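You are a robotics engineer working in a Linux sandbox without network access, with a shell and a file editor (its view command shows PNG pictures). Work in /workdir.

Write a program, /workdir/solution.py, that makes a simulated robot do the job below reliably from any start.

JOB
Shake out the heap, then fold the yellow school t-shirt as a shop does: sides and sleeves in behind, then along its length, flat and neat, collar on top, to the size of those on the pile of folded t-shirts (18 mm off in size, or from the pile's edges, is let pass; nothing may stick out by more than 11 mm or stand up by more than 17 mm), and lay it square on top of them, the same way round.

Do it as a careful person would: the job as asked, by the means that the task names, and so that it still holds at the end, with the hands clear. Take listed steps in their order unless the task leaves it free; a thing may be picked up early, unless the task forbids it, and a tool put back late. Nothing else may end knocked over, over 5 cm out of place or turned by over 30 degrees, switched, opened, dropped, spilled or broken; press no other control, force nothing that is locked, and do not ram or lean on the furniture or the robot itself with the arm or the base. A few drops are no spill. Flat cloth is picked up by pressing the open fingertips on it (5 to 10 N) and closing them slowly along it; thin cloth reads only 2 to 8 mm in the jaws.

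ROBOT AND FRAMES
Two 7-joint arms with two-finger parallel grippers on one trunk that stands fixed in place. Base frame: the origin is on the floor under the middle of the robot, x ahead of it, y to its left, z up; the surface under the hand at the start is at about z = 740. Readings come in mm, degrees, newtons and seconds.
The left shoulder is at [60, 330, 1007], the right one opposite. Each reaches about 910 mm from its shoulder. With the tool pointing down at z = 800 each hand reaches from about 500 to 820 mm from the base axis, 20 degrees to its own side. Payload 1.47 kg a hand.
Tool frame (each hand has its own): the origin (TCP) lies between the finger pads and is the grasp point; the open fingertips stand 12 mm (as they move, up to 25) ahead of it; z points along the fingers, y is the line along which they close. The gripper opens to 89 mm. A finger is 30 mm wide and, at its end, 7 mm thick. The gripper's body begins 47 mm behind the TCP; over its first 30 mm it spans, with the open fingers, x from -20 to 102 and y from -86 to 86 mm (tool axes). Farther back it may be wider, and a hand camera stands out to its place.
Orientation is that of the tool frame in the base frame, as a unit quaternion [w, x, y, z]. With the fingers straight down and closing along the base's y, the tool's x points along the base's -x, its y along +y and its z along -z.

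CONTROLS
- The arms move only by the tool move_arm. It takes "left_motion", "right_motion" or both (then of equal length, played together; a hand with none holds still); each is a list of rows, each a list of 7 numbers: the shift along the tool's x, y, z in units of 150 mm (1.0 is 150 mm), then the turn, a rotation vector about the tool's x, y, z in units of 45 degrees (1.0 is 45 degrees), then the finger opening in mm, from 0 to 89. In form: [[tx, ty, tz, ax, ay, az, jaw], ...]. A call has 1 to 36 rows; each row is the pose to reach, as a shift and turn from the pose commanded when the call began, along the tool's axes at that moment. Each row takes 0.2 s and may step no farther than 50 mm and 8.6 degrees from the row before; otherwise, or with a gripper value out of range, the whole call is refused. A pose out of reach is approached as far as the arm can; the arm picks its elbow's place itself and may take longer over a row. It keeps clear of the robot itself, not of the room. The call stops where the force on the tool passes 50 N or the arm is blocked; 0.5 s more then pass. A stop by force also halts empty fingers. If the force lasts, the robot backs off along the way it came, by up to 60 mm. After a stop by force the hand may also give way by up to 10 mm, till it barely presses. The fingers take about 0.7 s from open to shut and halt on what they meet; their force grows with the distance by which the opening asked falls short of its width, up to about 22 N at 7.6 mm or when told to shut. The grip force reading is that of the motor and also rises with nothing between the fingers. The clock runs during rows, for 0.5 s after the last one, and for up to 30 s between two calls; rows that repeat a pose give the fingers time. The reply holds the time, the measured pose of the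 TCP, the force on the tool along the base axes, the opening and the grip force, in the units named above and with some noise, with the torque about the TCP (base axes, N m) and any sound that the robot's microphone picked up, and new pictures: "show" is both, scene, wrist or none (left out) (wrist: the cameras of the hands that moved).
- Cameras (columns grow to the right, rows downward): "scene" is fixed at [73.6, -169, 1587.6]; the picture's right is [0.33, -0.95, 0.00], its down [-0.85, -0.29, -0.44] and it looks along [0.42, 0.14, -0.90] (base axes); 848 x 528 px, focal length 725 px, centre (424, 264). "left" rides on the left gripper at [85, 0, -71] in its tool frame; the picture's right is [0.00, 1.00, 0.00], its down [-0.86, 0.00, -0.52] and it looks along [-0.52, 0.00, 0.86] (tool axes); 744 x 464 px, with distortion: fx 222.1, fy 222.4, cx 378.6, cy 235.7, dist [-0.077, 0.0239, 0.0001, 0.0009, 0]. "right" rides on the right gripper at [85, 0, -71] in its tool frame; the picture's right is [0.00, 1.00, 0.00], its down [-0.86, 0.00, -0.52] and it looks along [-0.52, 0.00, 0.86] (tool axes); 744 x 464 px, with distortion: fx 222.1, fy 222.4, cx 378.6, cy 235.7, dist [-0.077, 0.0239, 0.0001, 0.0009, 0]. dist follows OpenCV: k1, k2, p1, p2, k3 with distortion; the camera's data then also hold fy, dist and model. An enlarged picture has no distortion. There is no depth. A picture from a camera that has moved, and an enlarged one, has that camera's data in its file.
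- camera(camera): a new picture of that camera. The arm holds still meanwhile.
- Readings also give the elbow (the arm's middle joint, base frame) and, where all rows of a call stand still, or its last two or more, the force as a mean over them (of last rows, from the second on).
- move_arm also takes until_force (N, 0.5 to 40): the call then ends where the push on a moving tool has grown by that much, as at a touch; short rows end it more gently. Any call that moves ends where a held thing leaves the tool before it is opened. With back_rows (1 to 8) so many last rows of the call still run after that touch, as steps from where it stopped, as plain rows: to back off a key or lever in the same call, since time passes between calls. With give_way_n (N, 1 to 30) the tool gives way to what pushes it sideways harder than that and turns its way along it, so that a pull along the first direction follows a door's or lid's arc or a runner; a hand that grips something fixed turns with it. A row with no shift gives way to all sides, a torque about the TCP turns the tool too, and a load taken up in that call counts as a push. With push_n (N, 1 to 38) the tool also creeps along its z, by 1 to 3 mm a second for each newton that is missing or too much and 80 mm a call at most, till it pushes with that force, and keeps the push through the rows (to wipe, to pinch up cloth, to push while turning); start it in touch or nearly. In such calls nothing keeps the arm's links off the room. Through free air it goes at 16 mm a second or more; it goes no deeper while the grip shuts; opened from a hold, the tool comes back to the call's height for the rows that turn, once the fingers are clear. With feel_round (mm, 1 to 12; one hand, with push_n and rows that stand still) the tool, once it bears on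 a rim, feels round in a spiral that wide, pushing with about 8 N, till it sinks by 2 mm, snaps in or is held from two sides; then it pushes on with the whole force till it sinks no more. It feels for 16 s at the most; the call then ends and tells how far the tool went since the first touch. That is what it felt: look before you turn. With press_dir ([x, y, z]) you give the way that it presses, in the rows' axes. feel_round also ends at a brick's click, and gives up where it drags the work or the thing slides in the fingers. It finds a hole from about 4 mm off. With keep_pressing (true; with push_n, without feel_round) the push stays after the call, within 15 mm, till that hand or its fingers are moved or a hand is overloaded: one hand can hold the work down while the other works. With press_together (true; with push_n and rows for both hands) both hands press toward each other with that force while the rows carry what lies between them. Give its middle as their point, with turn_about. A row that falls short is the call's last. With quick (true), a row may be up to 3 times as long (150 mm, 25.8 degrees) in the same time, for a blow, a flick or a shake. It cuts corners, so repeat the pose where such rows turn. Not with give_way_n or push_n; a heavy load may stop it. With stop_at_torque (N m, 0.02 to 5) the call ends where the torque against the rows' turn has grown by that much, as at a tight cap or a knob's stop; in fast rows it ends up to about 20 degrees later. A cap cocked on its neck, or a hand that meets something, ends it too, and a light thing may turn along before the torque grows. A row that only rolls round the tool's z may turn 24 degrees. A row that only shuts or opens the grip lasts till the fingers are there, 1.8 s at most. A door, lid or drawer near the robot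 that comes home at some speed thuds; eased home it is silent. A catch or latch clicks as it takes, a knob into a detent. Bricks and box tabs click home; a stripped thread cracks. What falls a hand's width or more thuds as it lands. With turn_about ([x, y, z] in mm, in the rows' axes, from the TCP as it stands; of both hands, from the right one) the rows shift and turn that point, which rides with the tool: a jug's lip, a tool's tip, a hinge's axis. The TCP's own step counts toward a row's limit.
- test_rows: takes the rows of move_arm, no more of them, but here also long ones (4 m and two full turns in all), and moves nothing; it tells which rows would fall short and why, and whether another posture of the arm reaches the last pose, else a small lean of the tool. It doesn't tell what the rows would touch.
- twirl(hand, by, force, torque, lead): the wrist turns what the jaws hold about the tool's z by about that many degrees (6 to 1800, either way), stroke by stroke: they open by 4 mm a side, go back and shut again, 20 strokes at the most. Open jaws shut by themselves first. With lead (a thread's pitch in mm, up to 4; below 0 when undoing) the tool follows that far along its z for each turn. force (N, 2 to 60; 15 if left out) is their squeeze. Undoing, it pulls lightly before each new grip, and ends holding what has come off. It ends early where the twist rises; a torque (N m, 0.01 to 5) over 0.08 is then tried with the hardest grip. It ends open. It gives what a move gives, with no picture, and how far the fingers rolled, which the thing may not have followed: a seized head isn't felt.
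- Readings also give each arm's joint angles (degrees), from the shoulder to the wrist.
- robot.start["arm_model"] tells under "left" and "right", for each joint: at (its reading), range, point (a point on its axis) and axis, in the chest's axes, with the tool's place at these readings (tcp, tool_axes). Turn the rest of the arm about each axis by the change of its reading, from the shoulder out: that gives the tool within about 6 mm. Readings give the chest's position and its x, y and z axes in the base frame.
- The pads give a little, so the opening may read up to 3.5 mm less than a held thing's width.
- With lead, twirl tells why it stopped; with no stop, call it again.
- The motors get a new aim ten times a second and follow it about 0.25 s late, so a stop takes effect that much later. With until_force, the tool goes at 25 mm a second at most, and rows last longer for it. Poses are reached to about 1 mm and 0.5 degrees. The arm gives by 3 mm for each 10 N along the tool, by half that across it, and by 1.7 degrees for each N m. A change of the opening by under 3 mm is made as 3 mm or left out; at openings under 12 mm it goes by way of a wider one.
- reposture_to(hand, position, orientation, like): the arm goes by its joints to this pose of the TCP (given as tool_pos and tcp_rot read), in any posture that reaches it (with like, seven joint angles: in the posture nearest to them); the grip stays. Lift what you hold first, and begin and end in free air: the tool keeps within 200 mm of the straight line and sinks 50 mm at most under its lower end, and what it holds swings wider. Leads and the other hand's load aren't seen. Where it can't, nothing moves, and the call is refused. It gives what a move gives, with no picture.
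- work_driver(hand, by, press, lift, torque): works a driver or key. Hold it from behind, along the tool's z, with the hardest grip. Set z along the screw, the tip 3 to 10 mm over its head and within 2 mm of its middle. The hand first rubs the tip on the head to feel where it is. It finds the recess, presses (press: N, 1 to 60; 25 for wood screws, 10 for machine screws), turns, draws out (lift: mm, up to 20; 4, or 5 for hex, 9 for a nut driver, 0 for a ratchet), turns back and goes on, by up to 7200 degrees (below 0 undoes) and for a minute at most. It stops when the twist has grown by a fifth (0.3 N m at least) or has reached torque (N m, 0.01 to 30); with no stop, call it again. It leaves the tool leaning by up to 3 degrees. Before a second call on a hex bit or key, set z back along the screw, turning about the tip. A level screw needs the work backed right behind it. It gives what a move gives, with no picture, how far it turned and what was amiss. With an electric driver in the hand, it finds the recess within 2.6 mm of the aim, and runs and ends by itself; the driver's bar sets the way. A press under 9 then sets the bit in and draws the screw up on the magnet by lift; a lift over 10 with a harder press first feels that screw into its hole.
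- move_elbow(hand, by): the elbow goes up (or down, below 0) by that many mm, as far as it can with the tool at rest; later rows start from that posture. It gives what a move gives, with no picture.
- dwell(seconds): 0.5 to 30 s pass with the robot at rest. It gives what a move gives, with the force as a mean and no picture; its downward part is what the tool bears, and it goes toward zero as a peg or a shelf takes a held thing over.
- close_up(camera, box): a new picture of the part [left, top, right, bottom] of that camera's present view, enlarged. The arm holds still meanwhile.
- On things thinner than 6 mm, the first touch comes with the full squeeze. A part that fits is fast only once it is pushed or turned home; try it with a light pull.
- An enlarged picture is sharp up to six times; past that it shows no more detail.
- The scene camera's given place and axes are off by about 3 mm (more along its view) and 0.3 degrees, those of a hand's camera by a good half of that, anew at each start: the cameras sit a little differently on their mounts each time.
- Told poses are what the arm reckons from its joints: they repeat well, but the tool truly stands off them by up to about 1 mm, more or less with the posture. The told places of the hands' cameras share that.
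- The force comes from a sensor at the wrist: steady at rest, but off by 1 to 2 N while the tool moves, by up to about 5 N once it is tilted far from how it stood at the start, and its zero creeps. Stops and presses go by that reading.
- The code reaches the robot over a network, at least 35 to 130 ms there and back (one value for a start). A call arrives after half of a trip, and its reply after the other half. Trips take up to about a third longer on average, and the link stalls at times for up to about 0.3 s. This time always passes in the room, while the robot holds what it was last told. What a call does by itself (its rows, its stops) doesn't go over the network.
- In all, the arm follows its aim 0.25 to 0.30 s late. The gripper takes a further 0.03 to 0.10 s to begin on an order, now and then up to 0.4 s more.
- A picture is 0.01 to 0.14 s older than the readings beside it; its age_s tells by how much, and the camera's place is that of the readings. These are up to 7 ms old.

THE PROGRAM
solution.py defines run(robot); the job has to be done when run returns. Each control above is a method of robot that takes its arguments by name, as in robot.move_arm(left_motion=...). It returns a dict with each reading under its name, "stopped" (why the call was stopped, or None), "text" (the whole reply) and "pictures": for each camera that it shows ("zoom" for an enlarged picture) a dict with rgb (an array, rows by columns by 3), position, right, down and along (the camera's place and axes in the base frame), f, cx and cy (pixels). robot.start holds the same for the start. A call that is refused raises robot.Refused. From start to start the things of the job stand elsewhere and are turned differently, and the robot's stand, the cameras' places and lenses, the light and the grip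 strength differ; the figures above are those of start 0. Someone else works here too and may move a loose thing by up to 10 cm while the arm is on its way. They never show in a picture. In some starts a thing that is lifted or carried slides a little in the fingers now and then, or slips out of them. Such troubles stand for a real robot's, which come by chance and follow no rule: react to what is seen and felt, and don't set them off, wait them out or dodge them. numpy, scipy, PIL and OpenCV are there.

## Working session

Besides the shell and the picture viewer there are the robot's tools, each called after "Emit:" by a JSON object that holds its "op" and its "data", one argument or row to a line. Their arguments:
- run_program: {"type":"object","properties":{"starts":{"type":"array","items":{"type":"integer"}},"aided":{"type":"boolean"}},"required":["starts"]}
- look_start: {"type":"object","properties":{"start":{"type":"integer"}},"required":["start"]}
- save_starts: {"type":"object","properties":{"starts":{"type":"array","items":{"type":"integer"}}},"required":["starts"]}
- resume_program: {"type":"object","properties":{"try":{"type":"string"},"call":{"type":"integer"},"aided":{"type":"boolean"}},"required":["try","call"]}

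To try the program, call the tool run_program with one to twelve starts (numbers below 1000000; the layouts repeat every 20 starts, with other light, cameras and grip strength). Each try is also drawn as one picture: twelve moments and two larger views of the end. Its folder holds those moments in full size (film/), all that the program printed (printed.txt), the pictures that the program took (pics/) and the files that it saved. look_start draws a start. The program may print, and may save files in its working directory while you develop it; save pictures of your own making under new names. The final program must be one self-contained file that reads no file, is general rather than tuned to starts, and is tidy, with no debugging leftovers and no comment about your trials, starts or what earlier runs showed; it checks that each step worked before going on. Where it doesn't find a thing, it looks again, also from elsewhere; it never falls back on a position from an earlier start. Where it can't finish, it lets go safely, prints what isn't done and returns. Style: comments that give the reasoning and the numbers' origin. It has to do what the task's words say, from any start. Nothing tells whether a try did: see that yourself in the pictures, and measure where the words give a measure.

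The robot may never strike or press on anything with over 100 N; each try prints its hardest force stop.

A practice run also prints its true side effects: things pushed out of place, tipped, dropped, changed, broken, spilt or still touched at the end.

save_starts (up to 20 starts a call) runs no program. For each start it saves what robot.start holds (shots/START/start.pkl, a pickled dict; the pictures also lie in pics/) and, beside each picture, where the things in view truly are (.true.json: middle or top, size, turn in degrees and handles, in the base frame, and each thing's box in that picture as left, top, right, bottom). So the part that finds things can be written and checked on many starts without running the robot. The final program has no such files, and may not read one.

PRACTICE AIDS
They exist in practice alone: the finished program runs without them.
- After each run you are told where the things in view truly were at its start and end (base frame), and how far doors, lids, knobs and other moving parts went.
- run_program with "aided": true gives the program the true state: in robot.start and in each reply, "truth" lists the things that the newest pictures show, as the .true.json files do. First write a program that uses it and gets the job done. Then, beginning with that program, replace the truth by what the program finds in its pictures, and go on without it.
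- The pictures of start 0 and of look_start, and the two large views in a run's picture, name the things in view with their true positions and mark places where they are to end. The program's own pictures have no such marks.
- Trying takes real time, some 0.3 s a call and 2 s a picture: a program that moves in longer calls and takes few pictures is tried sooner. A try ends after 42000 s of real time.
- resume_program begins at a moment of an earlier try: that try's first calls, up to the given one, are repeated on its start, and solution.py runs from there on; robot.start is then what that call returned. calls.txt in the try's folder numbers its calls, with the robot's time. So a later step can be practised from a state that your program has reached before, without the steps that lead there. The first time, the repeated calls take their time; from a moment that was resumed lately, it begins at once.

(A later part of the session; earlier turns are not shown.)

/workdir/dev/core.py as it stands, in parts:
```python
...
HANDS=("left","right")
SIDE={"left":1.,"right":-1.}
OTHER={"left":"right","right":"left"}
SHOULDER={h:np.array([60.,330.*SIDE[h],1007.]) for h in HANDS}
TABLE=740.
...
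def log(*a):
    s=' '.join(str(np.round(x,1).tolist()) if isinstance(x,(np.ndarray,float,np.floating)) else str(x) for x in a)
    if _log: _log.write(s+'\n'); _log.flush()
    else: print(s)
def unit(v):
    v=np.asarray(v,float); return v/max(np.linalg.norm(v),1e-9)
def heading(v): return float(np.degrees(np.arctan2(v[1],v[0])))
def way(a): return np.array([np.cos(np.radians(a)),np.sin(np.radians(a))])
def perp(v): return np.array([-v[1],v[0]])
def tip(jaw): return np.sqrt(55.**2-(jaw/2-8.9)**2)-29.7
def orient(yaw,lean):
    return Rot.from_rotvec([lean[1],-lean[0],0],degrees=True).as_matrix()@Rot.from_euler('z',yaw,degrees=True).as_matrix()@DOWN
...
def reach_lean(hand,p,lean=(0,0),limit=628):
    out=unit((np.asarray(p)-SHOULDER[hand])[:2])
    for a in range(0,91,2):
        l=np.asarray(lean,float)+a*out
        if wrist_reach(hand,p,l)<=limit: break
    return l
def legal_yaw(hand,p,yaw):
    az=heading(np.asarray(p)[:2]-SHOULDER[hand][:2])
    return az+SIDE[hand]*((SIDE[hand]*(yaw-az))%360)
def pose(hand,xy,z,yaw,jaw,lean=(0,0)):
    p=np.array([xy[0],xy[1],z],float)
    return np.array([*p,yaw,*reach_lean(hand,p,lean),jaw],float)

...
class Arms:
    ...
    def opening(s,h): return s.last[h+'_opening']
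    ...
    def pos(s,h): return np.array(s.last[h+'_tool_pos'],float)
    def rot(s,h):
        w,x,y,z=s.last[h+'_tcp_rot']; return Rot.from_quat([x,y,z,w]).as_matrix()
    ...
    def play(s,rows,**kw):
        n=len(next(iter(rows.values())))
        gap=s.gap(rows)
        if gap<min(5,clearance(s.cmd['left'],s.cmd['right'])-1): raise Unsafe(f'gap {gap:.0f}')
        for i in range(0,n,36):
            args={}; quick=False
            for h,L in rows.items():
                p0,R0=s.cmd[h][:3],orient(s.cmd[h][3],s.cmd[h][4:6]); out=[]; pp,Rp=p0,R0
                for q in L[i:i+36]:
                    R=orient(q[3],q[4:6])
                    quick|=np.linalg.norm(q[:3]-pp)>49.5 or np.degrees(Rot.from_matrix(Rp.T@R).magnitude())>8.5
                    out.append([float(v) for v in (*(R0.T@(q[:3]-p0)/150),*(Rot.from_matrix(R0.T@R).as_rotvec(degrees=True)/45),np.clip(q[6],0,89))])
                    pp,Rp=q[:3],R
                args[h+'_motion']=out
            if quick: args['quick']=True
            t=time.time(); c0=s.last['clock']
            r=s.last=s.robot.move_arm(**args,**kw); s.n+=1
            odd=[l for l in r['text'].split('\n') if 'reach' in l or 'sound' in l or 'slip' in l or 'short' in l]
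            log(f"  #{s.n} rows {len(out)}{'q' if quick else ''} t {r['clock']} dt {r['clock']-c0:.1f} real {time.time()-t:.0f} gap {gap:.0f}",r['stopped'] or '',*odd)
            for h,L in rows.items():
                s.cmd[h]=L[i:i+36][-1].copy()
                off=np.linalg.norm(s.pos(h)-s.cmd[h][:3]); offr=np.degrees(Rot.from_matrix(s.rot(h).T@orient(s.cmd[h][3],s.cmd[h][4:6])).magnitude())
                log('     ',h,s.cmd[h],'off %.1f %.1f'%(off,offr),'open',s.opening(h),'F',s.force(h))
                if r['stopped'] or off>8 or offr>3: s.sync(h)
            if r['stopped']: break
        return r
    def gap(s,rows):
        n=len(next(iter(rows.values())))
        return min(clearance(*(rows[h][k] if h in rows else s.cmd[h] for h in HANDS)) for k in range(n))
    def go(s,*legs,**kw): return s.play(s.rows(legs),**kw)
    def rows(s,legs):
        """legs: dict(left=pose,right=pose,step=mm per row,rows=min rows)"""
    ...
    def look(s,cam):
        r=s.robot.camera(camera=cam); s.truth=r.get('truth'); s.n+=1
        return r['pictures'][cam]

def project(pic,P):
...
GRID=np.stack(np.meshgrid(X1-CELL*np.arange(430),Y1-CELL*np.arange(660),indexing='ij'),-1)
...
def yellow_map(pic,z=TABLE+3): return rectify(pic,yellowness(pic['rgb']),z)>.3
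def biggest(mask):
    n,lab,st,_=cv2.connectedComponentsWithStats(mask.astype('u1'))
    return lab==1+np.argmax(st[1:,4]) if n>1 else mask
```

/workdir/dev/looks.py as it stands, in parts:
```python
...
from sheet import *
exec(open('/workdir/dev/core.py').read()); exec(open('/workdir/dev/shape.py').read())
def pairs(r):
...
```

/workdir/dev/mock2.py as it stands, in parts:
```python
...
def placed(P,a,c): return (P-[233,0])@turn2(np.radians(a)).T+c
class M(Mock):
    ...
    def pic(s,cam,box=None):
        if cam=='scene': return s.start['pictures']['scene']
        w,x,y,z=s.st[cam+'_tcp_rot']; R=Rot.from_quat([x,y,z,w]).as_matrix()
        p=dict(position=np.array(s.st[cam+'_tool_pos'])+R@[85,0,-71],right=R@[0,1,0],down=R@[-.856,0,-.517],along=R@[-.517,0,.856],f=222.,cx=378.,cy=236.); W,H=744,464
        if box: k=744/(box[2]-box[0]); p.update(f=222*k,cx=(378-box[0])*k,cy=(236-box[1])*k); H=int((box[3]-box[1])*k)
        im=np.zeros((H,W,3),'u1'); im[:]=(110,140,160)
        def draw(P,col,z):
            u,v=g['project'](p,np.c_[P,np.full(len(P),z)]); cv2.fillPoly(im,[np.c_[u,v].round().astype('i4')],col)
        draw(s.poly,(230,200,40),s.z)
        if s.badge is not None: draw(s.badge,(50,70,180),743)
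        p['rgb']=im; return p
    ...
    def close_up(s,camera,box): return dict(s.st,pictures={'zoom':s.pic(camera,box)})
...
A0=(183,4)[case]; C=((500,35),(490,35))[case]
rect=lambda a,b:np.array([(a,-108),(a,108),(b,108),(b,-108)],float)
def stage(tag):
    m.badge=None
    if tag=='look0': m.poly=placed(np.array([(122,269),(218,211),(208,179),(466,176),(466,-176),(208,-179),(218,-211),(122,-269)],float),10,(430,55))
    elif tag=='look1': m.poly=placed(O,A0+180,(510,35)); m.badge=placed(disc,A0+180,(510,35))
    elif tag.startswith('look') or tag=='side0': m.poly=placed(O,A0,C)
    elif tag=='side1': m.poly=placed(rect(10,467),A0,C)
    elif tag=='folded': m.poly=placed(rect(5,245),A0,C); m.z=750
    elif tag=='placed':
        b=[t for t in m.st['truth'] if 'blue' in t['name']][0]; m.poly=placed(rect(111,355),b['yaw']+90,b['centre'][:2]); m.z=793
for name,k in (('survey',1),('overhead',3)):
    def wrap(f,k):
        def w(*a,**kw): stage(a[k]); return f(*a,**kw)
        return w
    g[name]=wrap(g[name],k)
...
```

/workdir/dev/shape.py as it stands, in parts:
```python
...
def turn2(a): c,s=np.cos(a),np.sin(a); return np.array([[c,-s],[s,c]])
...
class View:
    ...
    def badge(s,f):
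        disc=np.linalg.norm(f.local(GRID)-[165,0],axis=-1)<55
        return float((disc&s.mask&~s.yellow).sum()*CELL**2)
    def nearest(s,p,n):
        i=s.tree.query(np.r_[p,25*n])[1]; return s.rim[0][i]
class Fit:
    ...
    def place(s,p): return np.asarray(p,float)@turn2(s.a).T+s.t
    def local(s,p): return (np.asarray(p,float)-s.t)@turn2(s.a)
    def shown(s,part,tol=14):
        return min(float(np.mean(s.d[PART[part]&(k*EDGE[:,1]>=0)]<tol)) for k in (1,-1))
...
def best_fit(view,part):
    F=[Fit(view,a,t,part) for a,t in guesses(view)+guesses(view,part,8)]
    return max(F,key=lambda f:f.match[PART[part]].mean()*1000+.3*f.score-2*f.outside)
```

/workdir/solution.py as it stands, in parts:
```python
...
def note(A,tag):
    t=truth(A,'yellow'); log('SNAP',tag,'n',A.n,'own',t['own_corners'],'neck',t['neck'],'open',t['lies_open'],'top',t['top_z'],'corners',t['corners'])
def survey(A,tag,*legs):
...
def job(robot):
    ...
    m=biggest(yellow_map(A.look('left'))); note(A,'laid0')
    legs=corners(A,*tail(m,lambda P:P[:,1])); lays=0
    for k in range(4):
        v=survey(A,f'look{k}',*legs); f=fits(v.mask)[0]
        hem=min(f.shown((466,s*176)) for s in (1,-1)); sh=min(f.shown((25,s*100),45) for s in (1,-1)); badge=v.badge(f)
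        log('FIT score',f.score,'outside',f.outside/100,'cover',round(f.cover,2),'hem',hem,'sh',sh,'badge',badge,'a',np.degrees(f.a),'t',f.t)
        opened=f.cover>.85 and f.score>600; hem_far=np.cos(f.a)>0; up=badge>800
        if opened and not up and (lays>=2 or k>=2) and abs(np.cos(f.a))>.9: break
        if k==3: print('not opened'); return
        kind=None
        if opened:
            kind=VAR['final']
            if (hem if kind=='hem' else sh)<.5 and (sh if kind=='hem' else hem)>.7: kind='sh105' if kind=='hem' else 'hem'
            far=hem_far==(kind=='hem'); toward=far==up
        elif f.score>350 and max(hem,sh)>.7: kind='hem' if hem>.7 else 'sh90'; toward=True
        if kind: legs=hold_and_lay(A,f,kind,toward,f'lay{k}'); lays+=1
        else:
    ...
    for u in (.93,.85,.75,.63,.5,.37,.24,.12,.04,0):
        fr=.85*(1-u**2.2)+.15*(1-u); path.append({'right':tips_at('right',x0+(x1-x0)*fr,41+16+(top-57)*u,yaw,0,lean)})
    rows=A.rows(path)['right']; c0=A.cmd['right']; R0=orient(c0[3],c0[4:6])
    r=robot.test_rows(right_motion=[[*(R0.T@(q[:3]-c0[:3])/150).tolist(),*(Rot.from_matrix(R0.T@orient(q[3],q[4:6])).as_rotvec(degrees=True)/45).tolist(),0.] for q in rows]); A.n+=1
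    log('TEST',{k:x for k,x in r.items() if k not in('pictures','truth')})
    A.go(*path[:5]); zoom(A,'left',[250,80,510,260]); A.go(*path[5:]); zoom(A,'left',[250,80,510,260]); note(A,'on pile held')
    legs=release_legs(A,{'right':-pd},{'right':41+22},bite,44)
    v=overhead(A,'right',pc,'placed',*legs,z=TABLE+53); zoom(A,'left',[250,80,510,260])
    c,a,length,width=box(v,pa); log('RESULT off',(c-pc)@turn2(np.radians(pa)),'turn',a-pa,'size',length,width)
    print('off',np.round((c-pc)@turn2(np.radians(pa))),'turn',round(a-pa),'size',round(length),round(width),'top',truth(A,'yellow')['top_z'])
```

View /workdir/view/o.png

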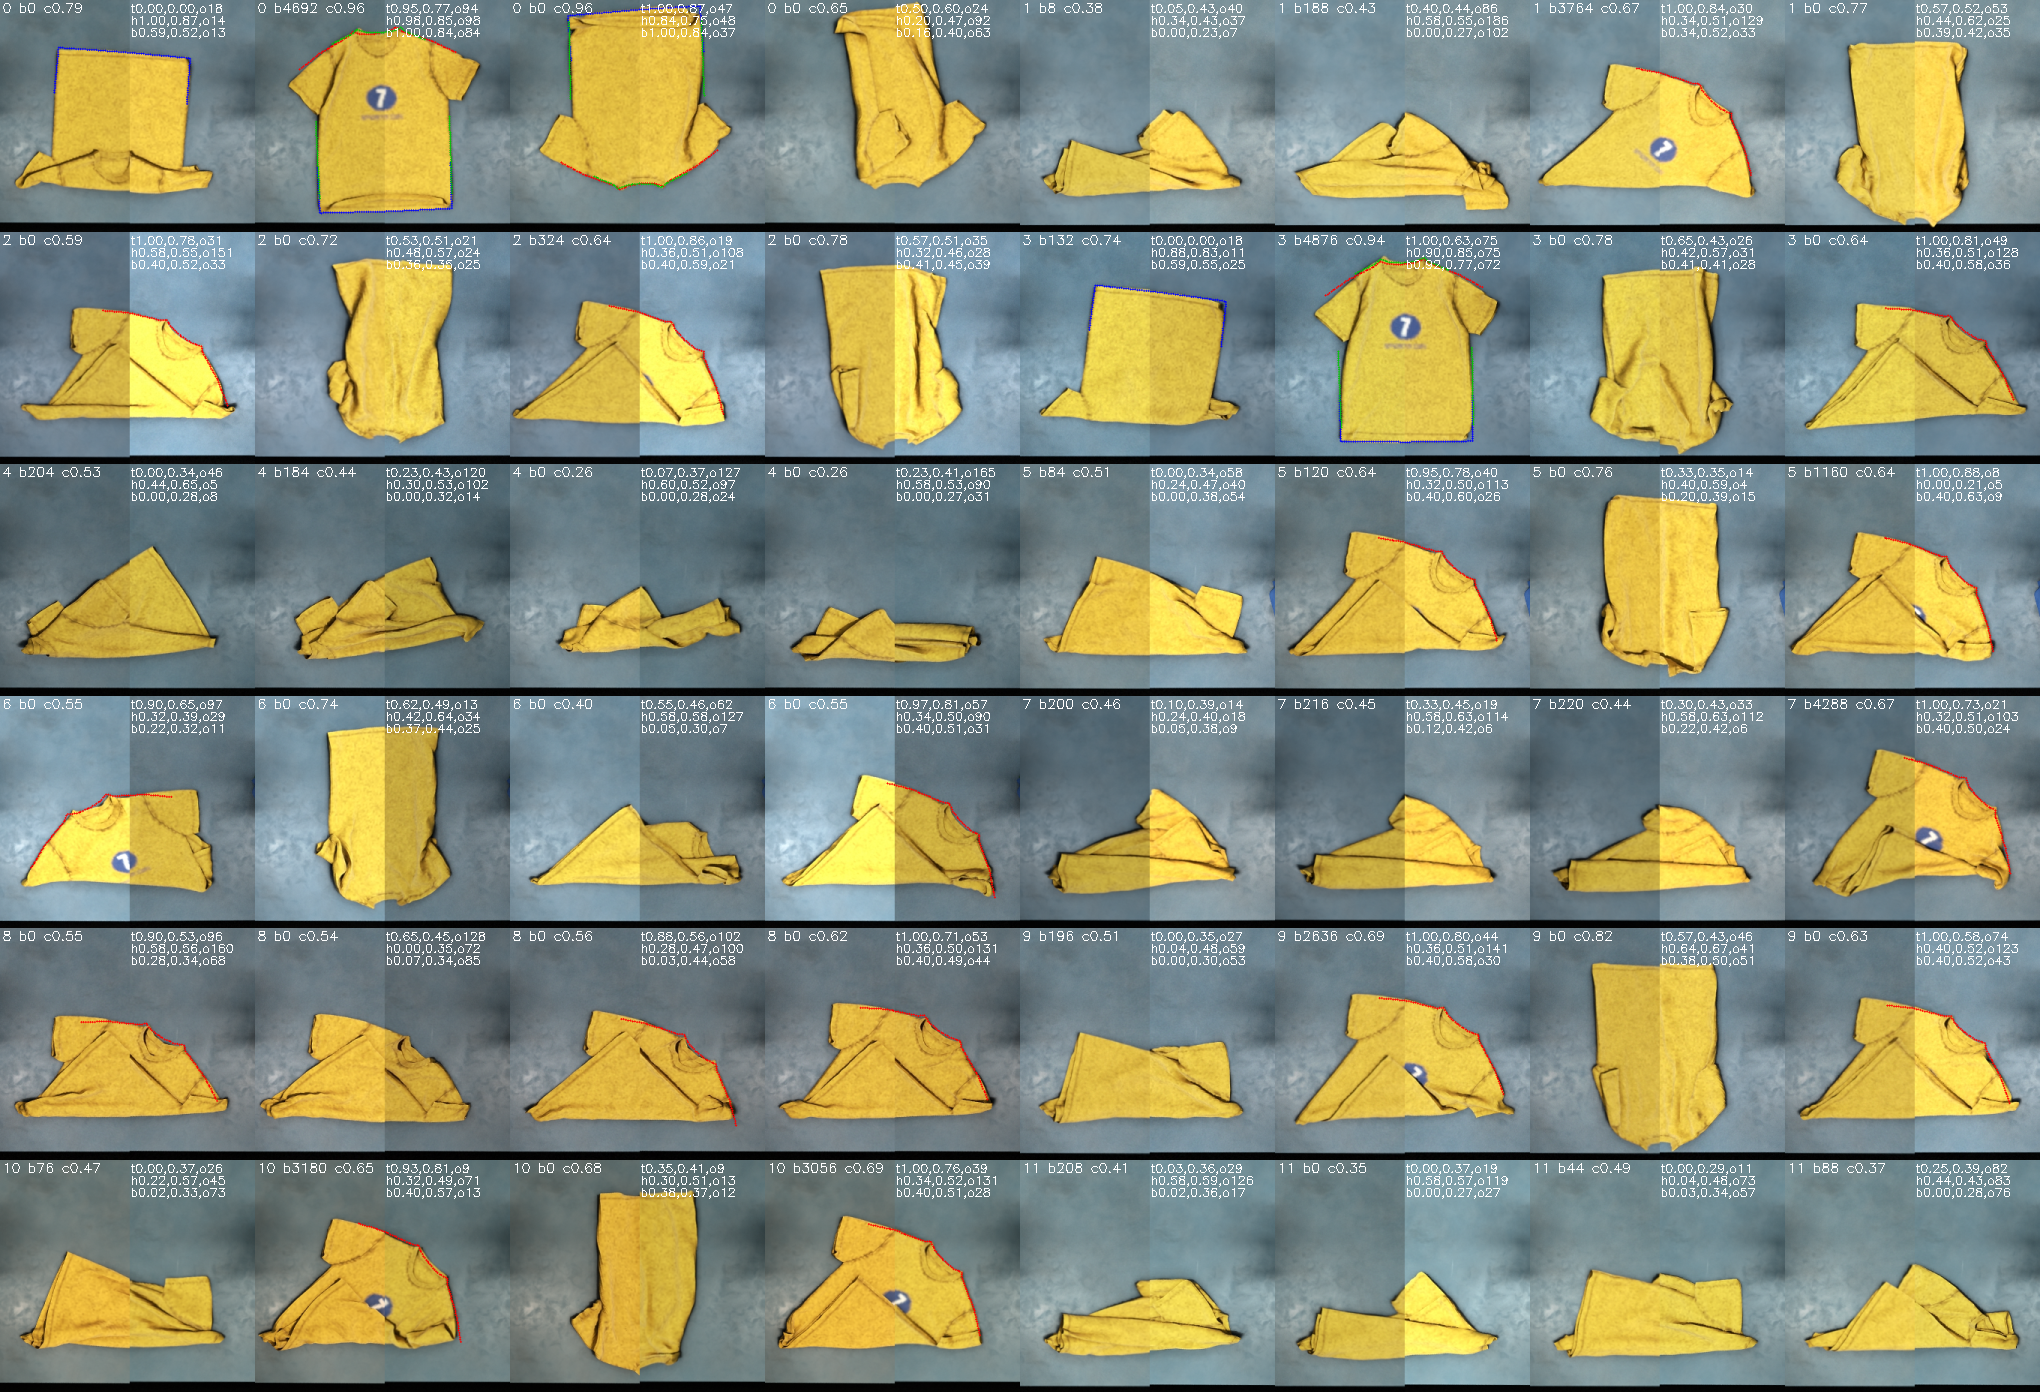

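```bash
cd /workdir; cat > dev/moves.py <<'E'
import itertools, traceback
START=int(os.getcwd().split('start')[-1].split('_')[0]) if 'start' in os.getcwd() else int(os.environ.get('ST',0))
K=START%12
def truth(A,name):
    for src in (getattr(A,'truth',None),A.last.get('truth'),A.robot.start.get('truth')):
        for t in src or []:
            if name in t['name']: return t
def note(A,tag):
    t=truth(A,'yellow')
    if t: log('SNAP',tag,'n',A.n,'own',t['own_corners'],'neck',t['neck'],'open',t['lies_open'],'top',t['top_z'],'mid',t['centre'])
    else: log('SNAP',tag,'n',A.n)
OUT={h:SIDE[h]*270 for h in HANDS}
YC=35.
def view_pose(h,y=None,x=480,z=1120): return pose(h,(x,YC+SIDE[h]*270 if y is None else y),z,OUT[h],89,(0,-12*SIDE[h]))
def zoom(A,h,box,tag=None):
    r=A.robot.close_up(camera=h,box=[int(b) for b in box]); A.n+=1; A.truth=r.get('truth'); p=r['pictures']['zoom']
    if tag and _log:
        cv2.imwrite(f'z_{tag}_{h}.png',p['rgb'][...,::-1]); json.dump({k:np.asarray(x).tolist() for k,x in p.items() if k!='rgb'},open(f'z_{tag}_{h}.json','w'))
    return p
def zoom_at(A,h,xy,z,radius,tag=None):
    R=A.rot(h); cam=dict(position=A.pos(h)+R@[85,0,-71],right=R[:,1],down=R@[-.856,0,-.517],along=R@[-.517,0,.856],f=222.,cx=378.,cy=236.,dist=[-.077,.024,0,0,0])
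    u,v=project(cam,[[*(xy+radius*way(a)),z] for a in range(0,360,30)])
    return zoom(A,h,[np.clip(u.min(),0,680),np.clip(v.min(),0,400),np.clip(u.max(),60,744),np.clip(v.max(),60,464)],tag)
def survey(A,tag,*legs):
    A.go(*legs,{h:view_pose(h) for h in HANDS}|{'step':140})
    v=View([zoom(A,h,[170,0,590,265],tag) for h in HANDS]); note(A,tag); return v
def overhead(A,h,xy,tag,*legs,z=TABLE+10):
    A.go(*legs,{h:pose(h,np.array(xy)+[0,-25*SIDE[h]],1080,OUT[h],89),OTHER[h]:view_pose(OTHER[h],SIDE[OTHER[h]]*400),'step':140})
    v=View([zoom(A,h,[220,0,540,235],tag)],z); note(A,tag); return v
def tail(mask,score):
    P=GRID[mask]; T=P[np.argmax(score(P))]
    return T,unit(P[np.linalg.norm(P-T,axis=1)<45].mean(0)-T)
def shake(poses,n=2,dz=130):
    lo={h:q-[0,0,dz,0,0,0,0] for h,q in poses.items()}
    return [lo|{'step':140},poses|{'step':140},{'rows':1}]*n
def stretch(A,more,f=3.):
    l,r=A.cmd['left'],A.cmd['right']; d=unit((l-r)[:2])*more/2
    A.go(dict(left=A.at('left',l[:2]+d),right=A.at('right',r[:2]-d),step=6),until_force=f)
    w=np.linalg.norm((A.cmd['left']-A.cmd['right'])[:2]); log('stretched to',w); return w/2
def tips_at(h,xy,height,yaw,jaw,lean=(0,0)):
    """pose with the middle of the fingertips at xy, height above the table"""
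    P=np.array([xy[0],xy[1],TABLE+height]); l=np.asarray(lean,float)
    for _ in range(3):
        p=P-orient(yaw,l)[:,2]*tip(jaw); l=reach_lean(h,p,lean,638)
    extra=abs((l-lean)@way(yaw))
    return np.array([*(p+[0,0,15*np.sin(np.radians(extra))]),yaw,*l,jaw])
class Grip:
    """spot: where the inner pad stands; inward: from the outer to the inner finger"""
    def __init__(s,hand,spot,inward,jaw,height=-2.,still=True):
        s.hand,s.spot,s.inward,s.jaw,s.height,s.still=hand,np.asarray(spot,float),unit(inward),jaw,height,still; s.yaw=None
    def yaws(s):
        az=heading(s.spot-SHOULDER[s.hand][:2]); ys=[legal_yaw(s.hand,s.spot,heading(s.inward)+k) for k in (90,-90)]
        return [y for y in ys if abs(SIDE[s.hand]*(y-az)-180)<165]
    def at(s,jaw,up=0.):
        j=jaw if s.still else s.jaw
        return tips_at(s.hand,s.spot-s.inward*j/2,s.height+up+min(1.2,24.6-tip(jaw))*(jaw>40),s.yaw,jaw)
def down_legs(G,park={}):
    return [{g.hand:g.at(g.jaw,75) for g in G}|park|{'step':140},{g.hand:g.at(g.jaw,10) for g in G},{g.hand:g.at(g.jaw) for g in G}|{'rows':2},{'rows':1}]
def close_legs(G):
    return [{g.hand:g.at(g.jaw*k) for g in G} for k in (2/3,1/3,0)]+[{'rows':1},{g.hand:g.at(0,2) for g in G},{g.hand:g.at(0,14) for g in G}]
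def choose_yaws(A,G,then=lambda:[],prefer=None,park={}):
    best=None
    for ys in itertools.product(*[g.yaws() for g in G]):
        for g,y in zip(G,ys): g.yaw=y
        cost=sum(abs(g.yaw-(prefer or OUT)[g.hand]) for g in G)-10*min(A.gap(A.rows(down_legs(G,park)+close_legs(G)+then())),40)
        if best is None or cost<best[0]: best=cost,ys
    for g,y in zip(G,best[1]): g.yaw=y
def held(A,h): return A.opening(h)>1.2
def pinch(A,G,peek=None,before=(),park={}):
    todo=list(G)
    for k in range(3):
        A.go(*before,*down_legs(todo,park),*close_legs(todo)); before=()
        if peek:
            for g in todo: zoom(A,g.hand,[290,180,470,330],f'{peek}_pinch{k}')
        todo=[g for g in todo if not held(A,g.hand)]
        if not todo: return True
        log('EMPTY',[g.hand for g in todo])
        for g in todo: g.spot=g.spot+g.inward*12; g.jaw=min(g.jaw+6,60); g.height-=1
    return False
def release_legs(A,onward,height,sweep=30.,jaw=34.):
    """open with the trailing finger in place, then let it stroke the standing edge down"""
    def at(h,d,up,j):
        c=A.cmd[h]; t=c[:3]+orient(c[3],c[4:6])[:,2]*tip(c[6])
        return tips_at(h,t[:2]+onward[h]*d,height+up,c[3],j)
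    return [{h:at(h,jaw/2,0,jaw) for h in onward}|{'rows':2},{h:at(h,jaw/2+sweep,1,jaw) for h in onward}|{'rows':2},{h:at(h,jaw/2+sweep+5,70,jaw) for h in onward}|{'step':140}]
def two(A,x,z,w,y=None):
    y=YC if y is None else y
    return {h:A.at(h,(x,y+SIDE[h]*w),z,OUT[h]) for h in HANDS}
def lay(A,w,length,x0,x1,y=None,z1=7):
    z1=TABLE+tip(0)+z1; z0=z1+length+10
    legs=[two(A,x0,z0,w,y)|{'step':90},{'rows':1}]
    for u in (.93,.85,.75,.63,.5,.37,.24,.12,.04,0):
        f=.85*(1-u**2.2)+.15*(1-u); legs.append(two(A,x0+(x1-x0)*f,z1+(z0-z1)*u,w,y)|{'step':140})
    return legs
def box(view,a):
    """rectangle of the outline: centre, axis heading, length, width"""
    P=view.P; best=None
    for d in np.arange(-24,24.1,1):
        L=P@turn2(np.radians(a+d)); lo,hi=np.percentile(L,[1.5,98.5],axis=0)
        if best is None or np.prod(hi-lo)<best[0]: best=np.prod(hi-lo),a+d
    a=best[1]
    for it in range(4):
        R=turn2(np.radians(a)); L=view.rim[0]@R; N=view.rim[1]@R; lo,hi=np.zeros(2),np.zeros(2); num=den=0
        for k in (0,1):
            lo[k]=np.median(L[N[:,k]<-.8,k]); hi[k]=np.median(L[N[:,k]>.8,k])
        for s,e in ((-1,lo[1]),(1,hi[1])):
            Q=L[(s*N[:,1]>.8)&(abs(L[:,1]-e)<14)]
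            if len(Q)>5: Q=Q-Q.mean(0); num+=Q[:,0]@Q[:,1]; den+=Q[:,0]@Q[:,0]
        if it<3: a+=np.degrees(num/max(den,1))
    log('BOX',R@((lo+hi)/2),a,'size',hi-lo,'out lo',lo-L.min(0),'out hi',L.max(0)-hi)
    return R@((lo+hi)/2),a,*(hi-lo)
LEAD=195.
def tow_path(p0,h0,p1,h1,pc,pa,inset=40.):
    """pinch positions and headings that bring a towed square from (p0,h0) to (p1,h1)"""
    t=np.linspace(0,1,50)[:,None]; best=None; R=turn2(np.radians(pa))
    q0=p0-LEAD*way(h0); q1=p1-LEAD*way(h1)
    for run,m0,m1 in itertools.product((10,60,120,180,240),(100,200,320,460,620,800),(100,200,320,460,620,800)):
        qe=q1-run*way(h1); a,b=m0*way(h0),m1*way(h1)
        Q=(2*t**3-3*t**2+1)*q0+(t**3-2*t**2+t)*a+(3*t**2-2*t**3)*qe+(t**3-t**2)*b
        T=(6*t**2-6*t)*(q0-qe)+(3*t**2-4*t+1)*a+(3*t**2-2*t)*b
        Q=np.vstack([Q,qe+t[5::5]*run*way(h1),q1]); H=np.unwrap(np.r_[np.arctan2(T[:,1],T[:,0]),np.full(10,np.radians(h1))])
        U=np.c_[np.cos(H),np.sin(H)]; P=Q+LEAD*U; step=np.linalg.norm(np.diff(P,axis=0),axis=1); S=np.r_[0,np.cumsum(step)]
        steer=np.degrees(np.arctan2(LEAD*abs(np.diff(H)),np.linalg.norm(np.diff(Q,axis=0),axis=1)+1e-6)).max()
        reach=np.linalg.norm(P-SHOULDER['right'][:2],axis=1).max(); bump=0; over=0
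        for k in (1,-1):
            E=np.c_[np.cos(H+np.radians(180+45*k)),np.sin(H+np.radians(180+45*k))]; last=None
            for d in (45,90,140,200):
                X=P+inset*U+d*E; on=np.all(abs((X-pc)@R)<[126,111],1); s=S[np.argmax(on)] if on.any() else S[-1]+d
                if last is not None and d<200: bump+=max(0,last+15-s)
                last=s; over=max(over,215-X[:,0].min(),X[:,0].max()-890)
        cost=S[-1]/10+max(0,steer-35)**2/6+max(0,reach-705)/2+bump+over
        if best is None or cost<best[0]: best=cost,P,np.degrees(H),S,(run,m0,m1,round(steer),round(reach),round(bump),round(over),round(S[-1]))
    _,P,H,S,info=best; log('TOW',info)
    s=np.linspace(0,S[-1],int(S[-1]/26)+2)[1:]
    return np.c_[np.interp(s,S,P[:,0]),np.interp(s,S,P[:,1])],np.interp(s,S,H)-H[0]
E
cat > dev/e6.py <<'E'
VAR=dict(length=('flip','tri','high')[K%3], corner=(30,42)[K%2], press=(3,7)[K//2%2])
def hold_and_lay(A,v,f,kind,tag):
    if kind=='hem':
        jaw,bite,inward=34,38,-f.axis; ends=[v.nearest(f.place((467,k*150)),f.axis)+k*7*perp(f.axis) for k in (1,-1)]; length=450
    else:
        jaw,bite,inward=50,31,f.axis; ends=[v.nearest(f.place((72,k*190)),turn2(f.a)@[-.85,.53*k]) for k in (1,-1)]; length=385
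    pts=sorted((e+inward*bite for e in ends),key=lambda p:-p[1]); w=np.linalg.norm(pts[0]-pts[1])/2+3
    G=[Grip(h,p,inward,jaw) for h,p in zip(HANDS,pts)]; top=TABLE+length+50
    choose_yaws(A,G); log('HOLD',kind,pts[0],pts[1],[round(g.yaw) for g in G])
    if not pinch(A,G,tag): return [{h:A.at(h,z=850,jaw=60) for h in HANDS}]
    x=470; mid=np.mean(pts,0); up={g.hand:A.at(g.hand,g.spot+(np.array([x,YC])-mid)*.3,930) for g in G}
    legs=[up|{'step':80},two(A,x,top,w)|{'step':100},*shake(two(A,x,top,w),2,110)]; toward=True
    if kind=='hem':
        A.go(*legs); legs=[]; A.look('scene'); note(A,tag+' hang'); own=truth(A,'yellow')['own_corners']; toward=own[0][1]<own[1][1]
    x0,x1=(770,295) if toward else (225,690); L=lay(A,w,length,x0,x1+30*(kind=='top'))
    if kind=='hem':
        A.go(*L[:8]); L=L[8:]
        for h in HANDS: zoom(A,h,[0,0,744,464],tag+'_mid')
    A.go(*legs,*L)
    d=np.array([-1. if toward else 1.,0])
    return release_legs(A,{h:d for h in HANDS},7,bite-5)
def corner_pinch(A,h,T,inw,depth=18,park={}):
    g=Grip(h,T+inw*depth+perp(inw)*28,perp(inw),56,-1.5,still=False); choose_yaws(A,[g],prefer={h:SIDE[h]*240},park=park)
    A.go(*down_legs([g],park),*close_legs([g])); return T+inw*depth
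def corners(A,T,inw):
    corner_pinch(A,'left',T,inw,park={'right':view_pose('right',-480,480,1100)})
    hi=A.at('left',(440,-80),1380,250)
    A.go({'left':A.at('left',z=1000),'step':100},{'left':hi,'step':120},*shake({'left':hi},2),{'rows':1},
         {'left':A.at('left',(440,-170),1250,250),'step':90},{'left':A.at('left',(420,490),830,270),'right':view_pose('right',-150,430,1080),'step':80})
    e=A.cmd['left'][:2]; m=biggest(yellow_map(A.look('right'))); note(A,'laid1')
    T,inw=tail(m,lambda P:np.linalg.norm(P-e,axis=1)*(P[:,1]<320)); log('tail',T,inw)
    g=corner_pinch(A,'right',T,inw); w=np.linalg.norm(g-e)/2
    A.go(two(A,480,1150,w,55)|{'step':100})
    w=stretch(A,260)
    A.go(*shake(two(A,480,1150,w-12,55),1),two(A,740,1100,w-5,55)|{'step':90},two(A,330,785,w-5,55)|{'step':70},
         {h:two(A,330,785,w-5,55)[h]+[0,0,0,0,0,0,60] for h in HANDS})
    return [{h:A.at(h,z=880,jaw=70) for h in HANDS}|{'step':140}]
def arc(g,to,end,n,shape):
    out=[]; D=np.linalg.norm(to-g.spot)
    for k in range(1,n+1):
        a=np.pi*k/n; u=(1-np.cos(a))/2; up=D*np.sin(a)*(.42 if shape=='high' else .33)
        if shape=='tri': u=k/n; up=D*min(u*1.15,.44,(1-u)*1.1)
        out.append(tips_at(g.hand,g.spot+(to-g.spot)*u,12+(end-12)*u+up,g.yaw,0))
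    return out
def fold_over(A,moves,end,sweep,n,tag,before=(),shape='low'):
    """moves: (grip, target)"""
    G=[m[0] for m in moves]; park={h:view_pose(h,SIDE[h]*400) for h in HANDS if h not in [g.hand for g in G]}
    def carry():
        arcs={g.hand:arc(g,to,end,n,shape) for g,to in moves}
        return [{h:a[k] for h,a in arcs.items()}|{'step':140} for k in range(n)]
    choose_yaws(A,G,carry,park=park); log('FOLD',tag,[(g.hand,g.spot.round().tolist(),to.round().tolist(),round(g.yaw)) for g,to in moves])
    spots=[g.spot.copy() for g in G]
    pinch(A,G,tag,before,park)
    moves=[(g,to-(g.spot-s)) for (g,to),s in zip(moves,spots)]
    A.go(*carry())
    for g in G: zoom(A,g.hand,[250,130,510,330],tag+'_over')
    return release_legs(A,{g.hand:unit(to-g.spot) for g,to in moves},end,sweep)
CREASE=110.
def side_move(view,f,part,k,hand):
    L=f.local(view.P)*[1,k]; inward=-k*perp(f.axis)
    if part=='hem':
        bite,jaw=28,45; hem=np.percentile(L[(L[:,1]>100),0],99.5); near=L[abs(L[:,0]-hem+35)<10]
        edge=near[:,1].max(); spot=(hem-22,edge-bite); to=(hem-22,2*CREASE-(edge-bite))
    else:
        bite,jaw=38,52; near=L[(L[:,0]<330)]
        T=near[np.argmax(near[:,1]+.1*near[:,0])]; spot=(T[0]+10,T[1]-bite); to=(135,2*CREASE-(267-bite))
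    return [(Grip(hand,f.place((spot[0],k*spot[1])),inward,jaw),f.place((to[0],k*to[1])))]
def run(robot):
    log('VAR',VAR)
    try: job(robot)
    except Exception as e: print('failed',repr(e)[:200]); log(traceback.format_exc())
def job(robot):
    A=Arms(robot); pile=truth(A,'blue')
    c=GRID[biggest(yellow_map(robot.start['pictures']['right'],790)&yellow_map(robot.start['pictures']['left'],790))].mean(0)
    A.go(dict(right=A.at('right',c,930,-180,89),left=view_pose('left',520,430),step=140),dict(right=A.at('right',c,800,-180,89)),dict(right=A.at('right',jaw=0,xy=c,z=800,yaw=-180)))
    hi=A.at('right',(440,200),1220,-230)
    A.go({'right':A.at('right',z=950),'step':90},{'right':hi,'step':120},*shake({'right':hi}),{'right':A.at('right',(440,240),1050,-230),'step':90},
         {'right':A.at('right',(440,-220),810,-230),'step':80},{'right':A.at('right',(440,-220),810,-230,70)},
         {'right':A.at('right',(440,-230),920,-230,89),'step':140},dict(right=view_pose('right',-330,430),left=view_pose('left',230,430),step=140))
    m=biggest(yellow_map(A.look('left'))); note(A,'laid0')
    legs=corners(A,*tail(m,lambda P:P[:,1])); did=None
    for k in range(7):
        v=survey(A,f'look{k}',*legs); F={p:best_fit(v,p) for p in ('top','hem','body')}; S={p:F[p].shown(p) for p in F}; f=F['body']
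        L=f.local(v.P); span=(-L[:,1].min(),L[:,1].max()); badge=v.badge(f); length=np.percentile(L[abs(L[:,1])<120,0],99.8)
        log('FIT',{p:round(x,2) for p,x in S.items()},'cover',round(f.cover,2),'outside',f.outside,'badge',badge,'span',*span,'length',length,'a',np.degrees(f.a),'t',f.t)
        if S['body']>.7 and f.cover>.88 and badge<1500 and min(span)>215 and abs(f.axis[0])>.9: break
        if k==6 or A.last['clock']>125: print('not opened'); return
        if S['hem']>.72 and not (did=='hem' and S['top']>.72): did='hem'
        elif S['top']>.72: did='top'
        else: did='corners'
        if did=='corners':
            c=v.P.mean(0); legs=corners(A,*tail(v.mask,lambda P:np.linalg.norm(P-c,axis=1)-.4*P[:,1]))
        else: legs=hold_and_lay(A,v,F[did],did,f'lay{k}')
    left=1 if perp(f.axis)[1]>0 else -1; legs=[]
    for h in HANDS: legs=fold_over(A,side_move(v,f,'hem',left*SIDE[h],h),11,26,5,'hem'+h,legs)
    v=survey(A,'hems',*legs); f=Fit(v,f.a,f.t,'collar') if 0 else f; legs=[]
    for h,end in zip(HANDS,(11,14)): legs=fold_over(A,side_move(v,f,'sleeve',left*SIDE[h],h),end,36,8,'sleeve'+h,legs)
    v=survey(A,'strip',*legs)
    c,a,length,width=box(v,np.degrees(f.a)); d=way(a); hem=c+d*length/2
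    L=(v.P-c)@turn2(np.radians(a)); collar=c+d*np.percentile(L[abs(L[:,1])<75,0],.15); log('strip length',np.linalg.norm(hem-collar))
    sides=sorted((k*perp(d)*(width/2-21) for k in (1,-1)),key=lambda p:-p[1]); mid=(hem+collar)/2
    if VAR['length']=='flip':
        legs=fold_over(A,[(Grip(h,hem-d*36+s,-d,40,-1),collar+d*(3+36)+s) for h,s in zip(HANDS,sides)],20,32,12,'length')
        v=overhead(A,'right',(collar+mid)/2,'folded0',*legs)
        c,a,length,width=box(v,a); d=way(a); nose=c+d*length/2; w=width/2-23
        sides=sorted((k*perp(d)*w for k in (1,-1)),key=lambda p:-p[1])
        G=[Grip(h,nose-d*30+s,-d,40,0) for h,s in zip(HANDS,sides)]; choose_yaws(A,G); pinch(A,G,'flip')
        toward=d[0]>0; x0,x1=(770,505) if toward else (230,490)
        A.go({g.hand:A.at(g.hand,g.spot-d*50,900) for g in G},two(A,c[0]-d[0]*40,1035,w+2),*lay(A,w+2,240,x0,x1,z1=12))
        legs=release_legs(A,{h:np.array([-1. if toward else 1.,0]) for h in HANDS},16,28); a=0. if toward else 180.
        v=overhead(A,'right',(x1+(90 if toward else -90),YC),'folded',*legs)
    else:
        n=14 if VAR['length']=='tri' else 8
        legs=fold_over(A,[(Grip(h,collar+d*60+s,d,50,-1),hem-d*57+s) for h,s in zip(HANDS,sides)],20,38,n,'length',shape=VAR['length'])
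        v=overhead(A,'right',(hem+mid)/2,'folded',*legs)
    c,a,length,width=box(v,a); R=turn2(np.radians(a)); bite=VAR['corner']
    pc=np.array(pile['centre'][:2]); pa=pile['yaw']+90; Rp=turn2(np.radians(pa))
    own=np.array([-length/2,-width/2])+bite*way(45); h0=heading(own)
    g=Grip('right',c+R@own,R@way(45),bite+10,0.)
    P,H=tow_path(g.spot,a+h0,pc+Rp@own,pa+h0,pc,pa,bite)
    room=lambda y:min(175-abs(-(y+t-heading(p-SHOULDER['right'][:2]))-180) for p,t in zip([g.spot,*P],[0,*H]))
    g.yaw=max(g.yaws(),key=room); log('tow yaw',g.yaw,H[-1],'room',room(g.yaw))
    pinch(A,[g],'tow',park={'left':view_pose('left',430)})
    out=np.linalg.norm(np.maximum(abs((P-pc)@Rp)-[122,107],0),axis=1); on=int(np.argmax(out==0)); left_=np.arange(len(P))[::-1]*26.
    up=np.where(np.arange(len(P))<on,np.interp(out,[50,130],[80,16]),np.interp(left_,[0,60,230],[53,62,80]))
    path=[{'right':tips_at('right',p,z,g.yaw+t,0),'step':140} for p,z,t in zip(P,up,H)]
    cuts=[0,max(on-3,1),(on+len(P))//2,len(P)]
    for i in range(3):
        j=cuts[i+1]-1; mid=P[j]-122*way(a+h0+H[j]); eye={'left':view_pose('left',max(mid[1]+330,0),min(mid[0],560),1130),'step':140}
        if A.gap(A.rows([*path[cuts[i]:cuts[i+1]],eye]))<40: eye={'left':view_pose('left',330),'step':140}
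        A.go(*path[cuts[i]:cuts[i+1]],eye); zoom_at(A,'left',mid,780,220,f'tow{i}'); note(A,f'tow{i}'); log('planned',P[j],'turn',a+H[j])
    legs=release_legs(A,{'right':-Rp@way(45)},41+14,bite-4,40)
    for k in range(2):
        v=overhead(A,'right',pc,f'placed{k}',*legs,z=TABLE+53)
        c,a,length,width=box(v,pa); off=(c-pc)@Rp; log('RESULT off',off,'turn',a-pa,'size',length,width)
        print('off',np.round(off),'turn',round(a-pa),'size',round(length),round(width),'top',truth(A,'yellow')['top_z'])
        if k: break
        yaw=legal_yaw('right',c,a+90)
        A.go({'right':tips_at('right',c,41+34,yaw,80),'step':140})
        A.go({'right':tips_at('right',c,41+1,yaw,80),'step':5},until_force=VAR['press'])
        z=A.cmd['right'][2]; log('pressed at',z-tip(80)-781); A.go({'rows':1,'right':A.cmd['right']})
        A.go({'right':pose('right',pc,z,yaw+pa-a,80),'step':8,'turn':2.5,'rows':3})
        legs=[{'right':A.at('right',z=z+60)}]
E
python3 - <<'E'
s=open('/workdir/dev/mock2.py').read()
a=s.index('def stage(tag):'); b=s.index('for name,k in')
s=s[:a]+'''def stage(tag):
    m.badge=None
    if tag=='look0': m.poly=placed(np.array([(122,-269),(47,-150),(11,-70),(0,-59),(12,0),(0,59),(11,70),(47,150),(122,269),(218,211),(208,179),(466,176)],float)*[1,-1],138,(390,55))
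    elif tag=='look1':
        m.poly=placed(np.array([(122,269),(218,211),(208,179),(466,176),(466,-176),(208,-179),(218,-211),(122,-269)],float),10,(430,55))
        own=[t for t in m.st['truth'] if 'yellow' in t['name']][0]['own_corners']; own[0][1]=500*(2*case-1)
    elif tag.startswith('look') or tag=='hems': m.poly=placed(O,A0,C)
    elif tag=='strip': m.poly=placed(rect(5,467),A0,C)
    elif tag=='folded0': m.poly=placed(rect(5,240),A0,C); m.z=750
    elif tag=='folded': m.poly=placed(rect(228,467),A0,C); m.z=750
    elif tag.startswith('placed'):
        b=[t for t in m.st['truth'] if 'blue' in t['name']][0]; m.poly=placed(rect(111,355),b['yaw']+96,np.array(b['centre'][:2])+10); m.z=793
'''+s[b:]
open('/workdir/dev/mock2.py','w').write(s)
s=open('/workdir/dev/core.py').read()
s=s.replace("'off %.1f %.1f'%(off,offr)","'off',s.pos(h)-s.cmd[h][:3],'%.1f'%offr")
open('/workdir/dev/core.py','w').write(s)
E
cat dev/core.py dev/shape.py dev/moves.py dev/e6.py > solution.py
for st in 0 1 2 3 4 5 6 7 8 9 10 11 16 18; do for c in 0 1; do echo == $st $c $(ST=$st CASE=$c python3 dev/mock2.py | grep -E '!!!|failed|Error|TOW|tow yaw|gap -?[0-3]?[0-9] |not opened' | cut -c1-120); done; done
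```

```text
== 0 0 TOW (240, 460, 620, 55, 691, 0, 0, 910) tow yaw -42.0 -150.0 room 84.1
== 0 1 TOW (10, 620, 460, 32, 529, 0, 0, 578) tow yaw -221.0 29.0 room 102.4
== 1 0 TOW (180, 460, 800, 59, 672, 0, 0, 916) tow yaw -42.1 -163.9 room 84.2
== 1 1 TOW (10, 620, 460, 30, 540, 0, 0, 574) tow yaw -220.9 14.9 room 102.1
== 2 0 TOW (180, 800, 800, 51, 721, 35, 0, 1076) tow yaw -42.1 -187.9 room 84.2
== 2 1 TOW (10, 620, 620, 43, 529, 0, 0, 636) tow yaw -220.9 -9.1 room 102.5
== 3 0 TOW (120, 800, 800, 49, 724, 53, 0, 998) tow yaw -42.0 -180.0 room 84.0
== 3 1 TOW (10, 620, 620, 45, 550, 0, 0, 631) tow yaw -221.0 -1.0 room 102.0
== 4 0 TOW (180, 460, 800, 59, 673, 0, 0, 925) tow yaw -42.1 -167.9 room 84.2
== 4 1 TOW (10, 460, 620, 35, 529, 0, 0, 565) tow yaw -220.9 10.9 room 102.5
== 5 0 TOW (180, 620, 620, 57, 694, 30, 0, 926) tow yaw -42.1 -170.9 room 84.2
== 5 1 TOW (10, 460, 620, 35, 540, 0, 0, 530) tow yaw -220.9 7.9 room 102.1
== 6 0 TOW (180, 620, 620, 55, 715, 0, 0, 895) tow yaw -42.0 -155.0 room 84.1
== 6 1 TOW (10, 620, 460, 37, 529, 0, 0, 541) tow yaw -221.0 24.0 room 102.4
== 7 0 TOW (120, 800, 800, 46, 729, 52, 0, 1003) tow yaw -42.1 -174.9 room 84.2
== 7 1 TOW (10, 620, 620, 47, 585, 0, 0, 660) tow yaw -220.9 3.9 room 102.1
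== 8 0 TOW (240, 620, 460, 56, 709, 0, 0, 943) tow yaw -42.1 -161.9 room 84.2
== 8 1 TOW (10, 620, 460, 35, 529, 0, 0, 542) tow yaw -220.9 16.9 room 102.5
== 9 0 TOW (10, 800, 800, 62, 654, 126, 0, 1018) tow yaw -42.0 -206.0 room 84.0
== 9 1 TOW (10, 620, 620, 60, 562, 2, 0, 777) tow yaw -221.0 -27.0 room 102.0
== 10 0 TOW (180, 800, 800, 55, 694, 38, 0, 1164) tow yaw -42.1 -193.9 room 84.2
== 10 1 TOW (10, 620, 800, 48, 542, 1, 0, 770) tow yaw -220.9 -15.1 room 102.5
== 11 0 TOW (180, 800, 800, 51, 732, 0, 0, 1024) tow yaw -42.1 -175.9 room 84.2
== 11 1 TOW (10, 620, 620, 35, 540, 0, 0, 598) tow yaw -220.9 2.9 room 102.1
== 16 0 TOW (10, 800, 620, 66, 661, 15, 0, 1025) tow yaw -42.1 -208.9 room 84.2
== 16 1 TOW (10, 620, 620, 63, 576, 4, 0, 791) tow yaw -220.9 -30.1 room 102.5
== 18 0 TOW (240, 800, 800, 51, 710, 0, 0, 1137) tow yaw -42.0 -183.0 room 84.1
== 18 1 TOW (10, 800, 800, 34, 529, 0, 0, 712) tow yaw -221.0 -4.0 room 102.4
```

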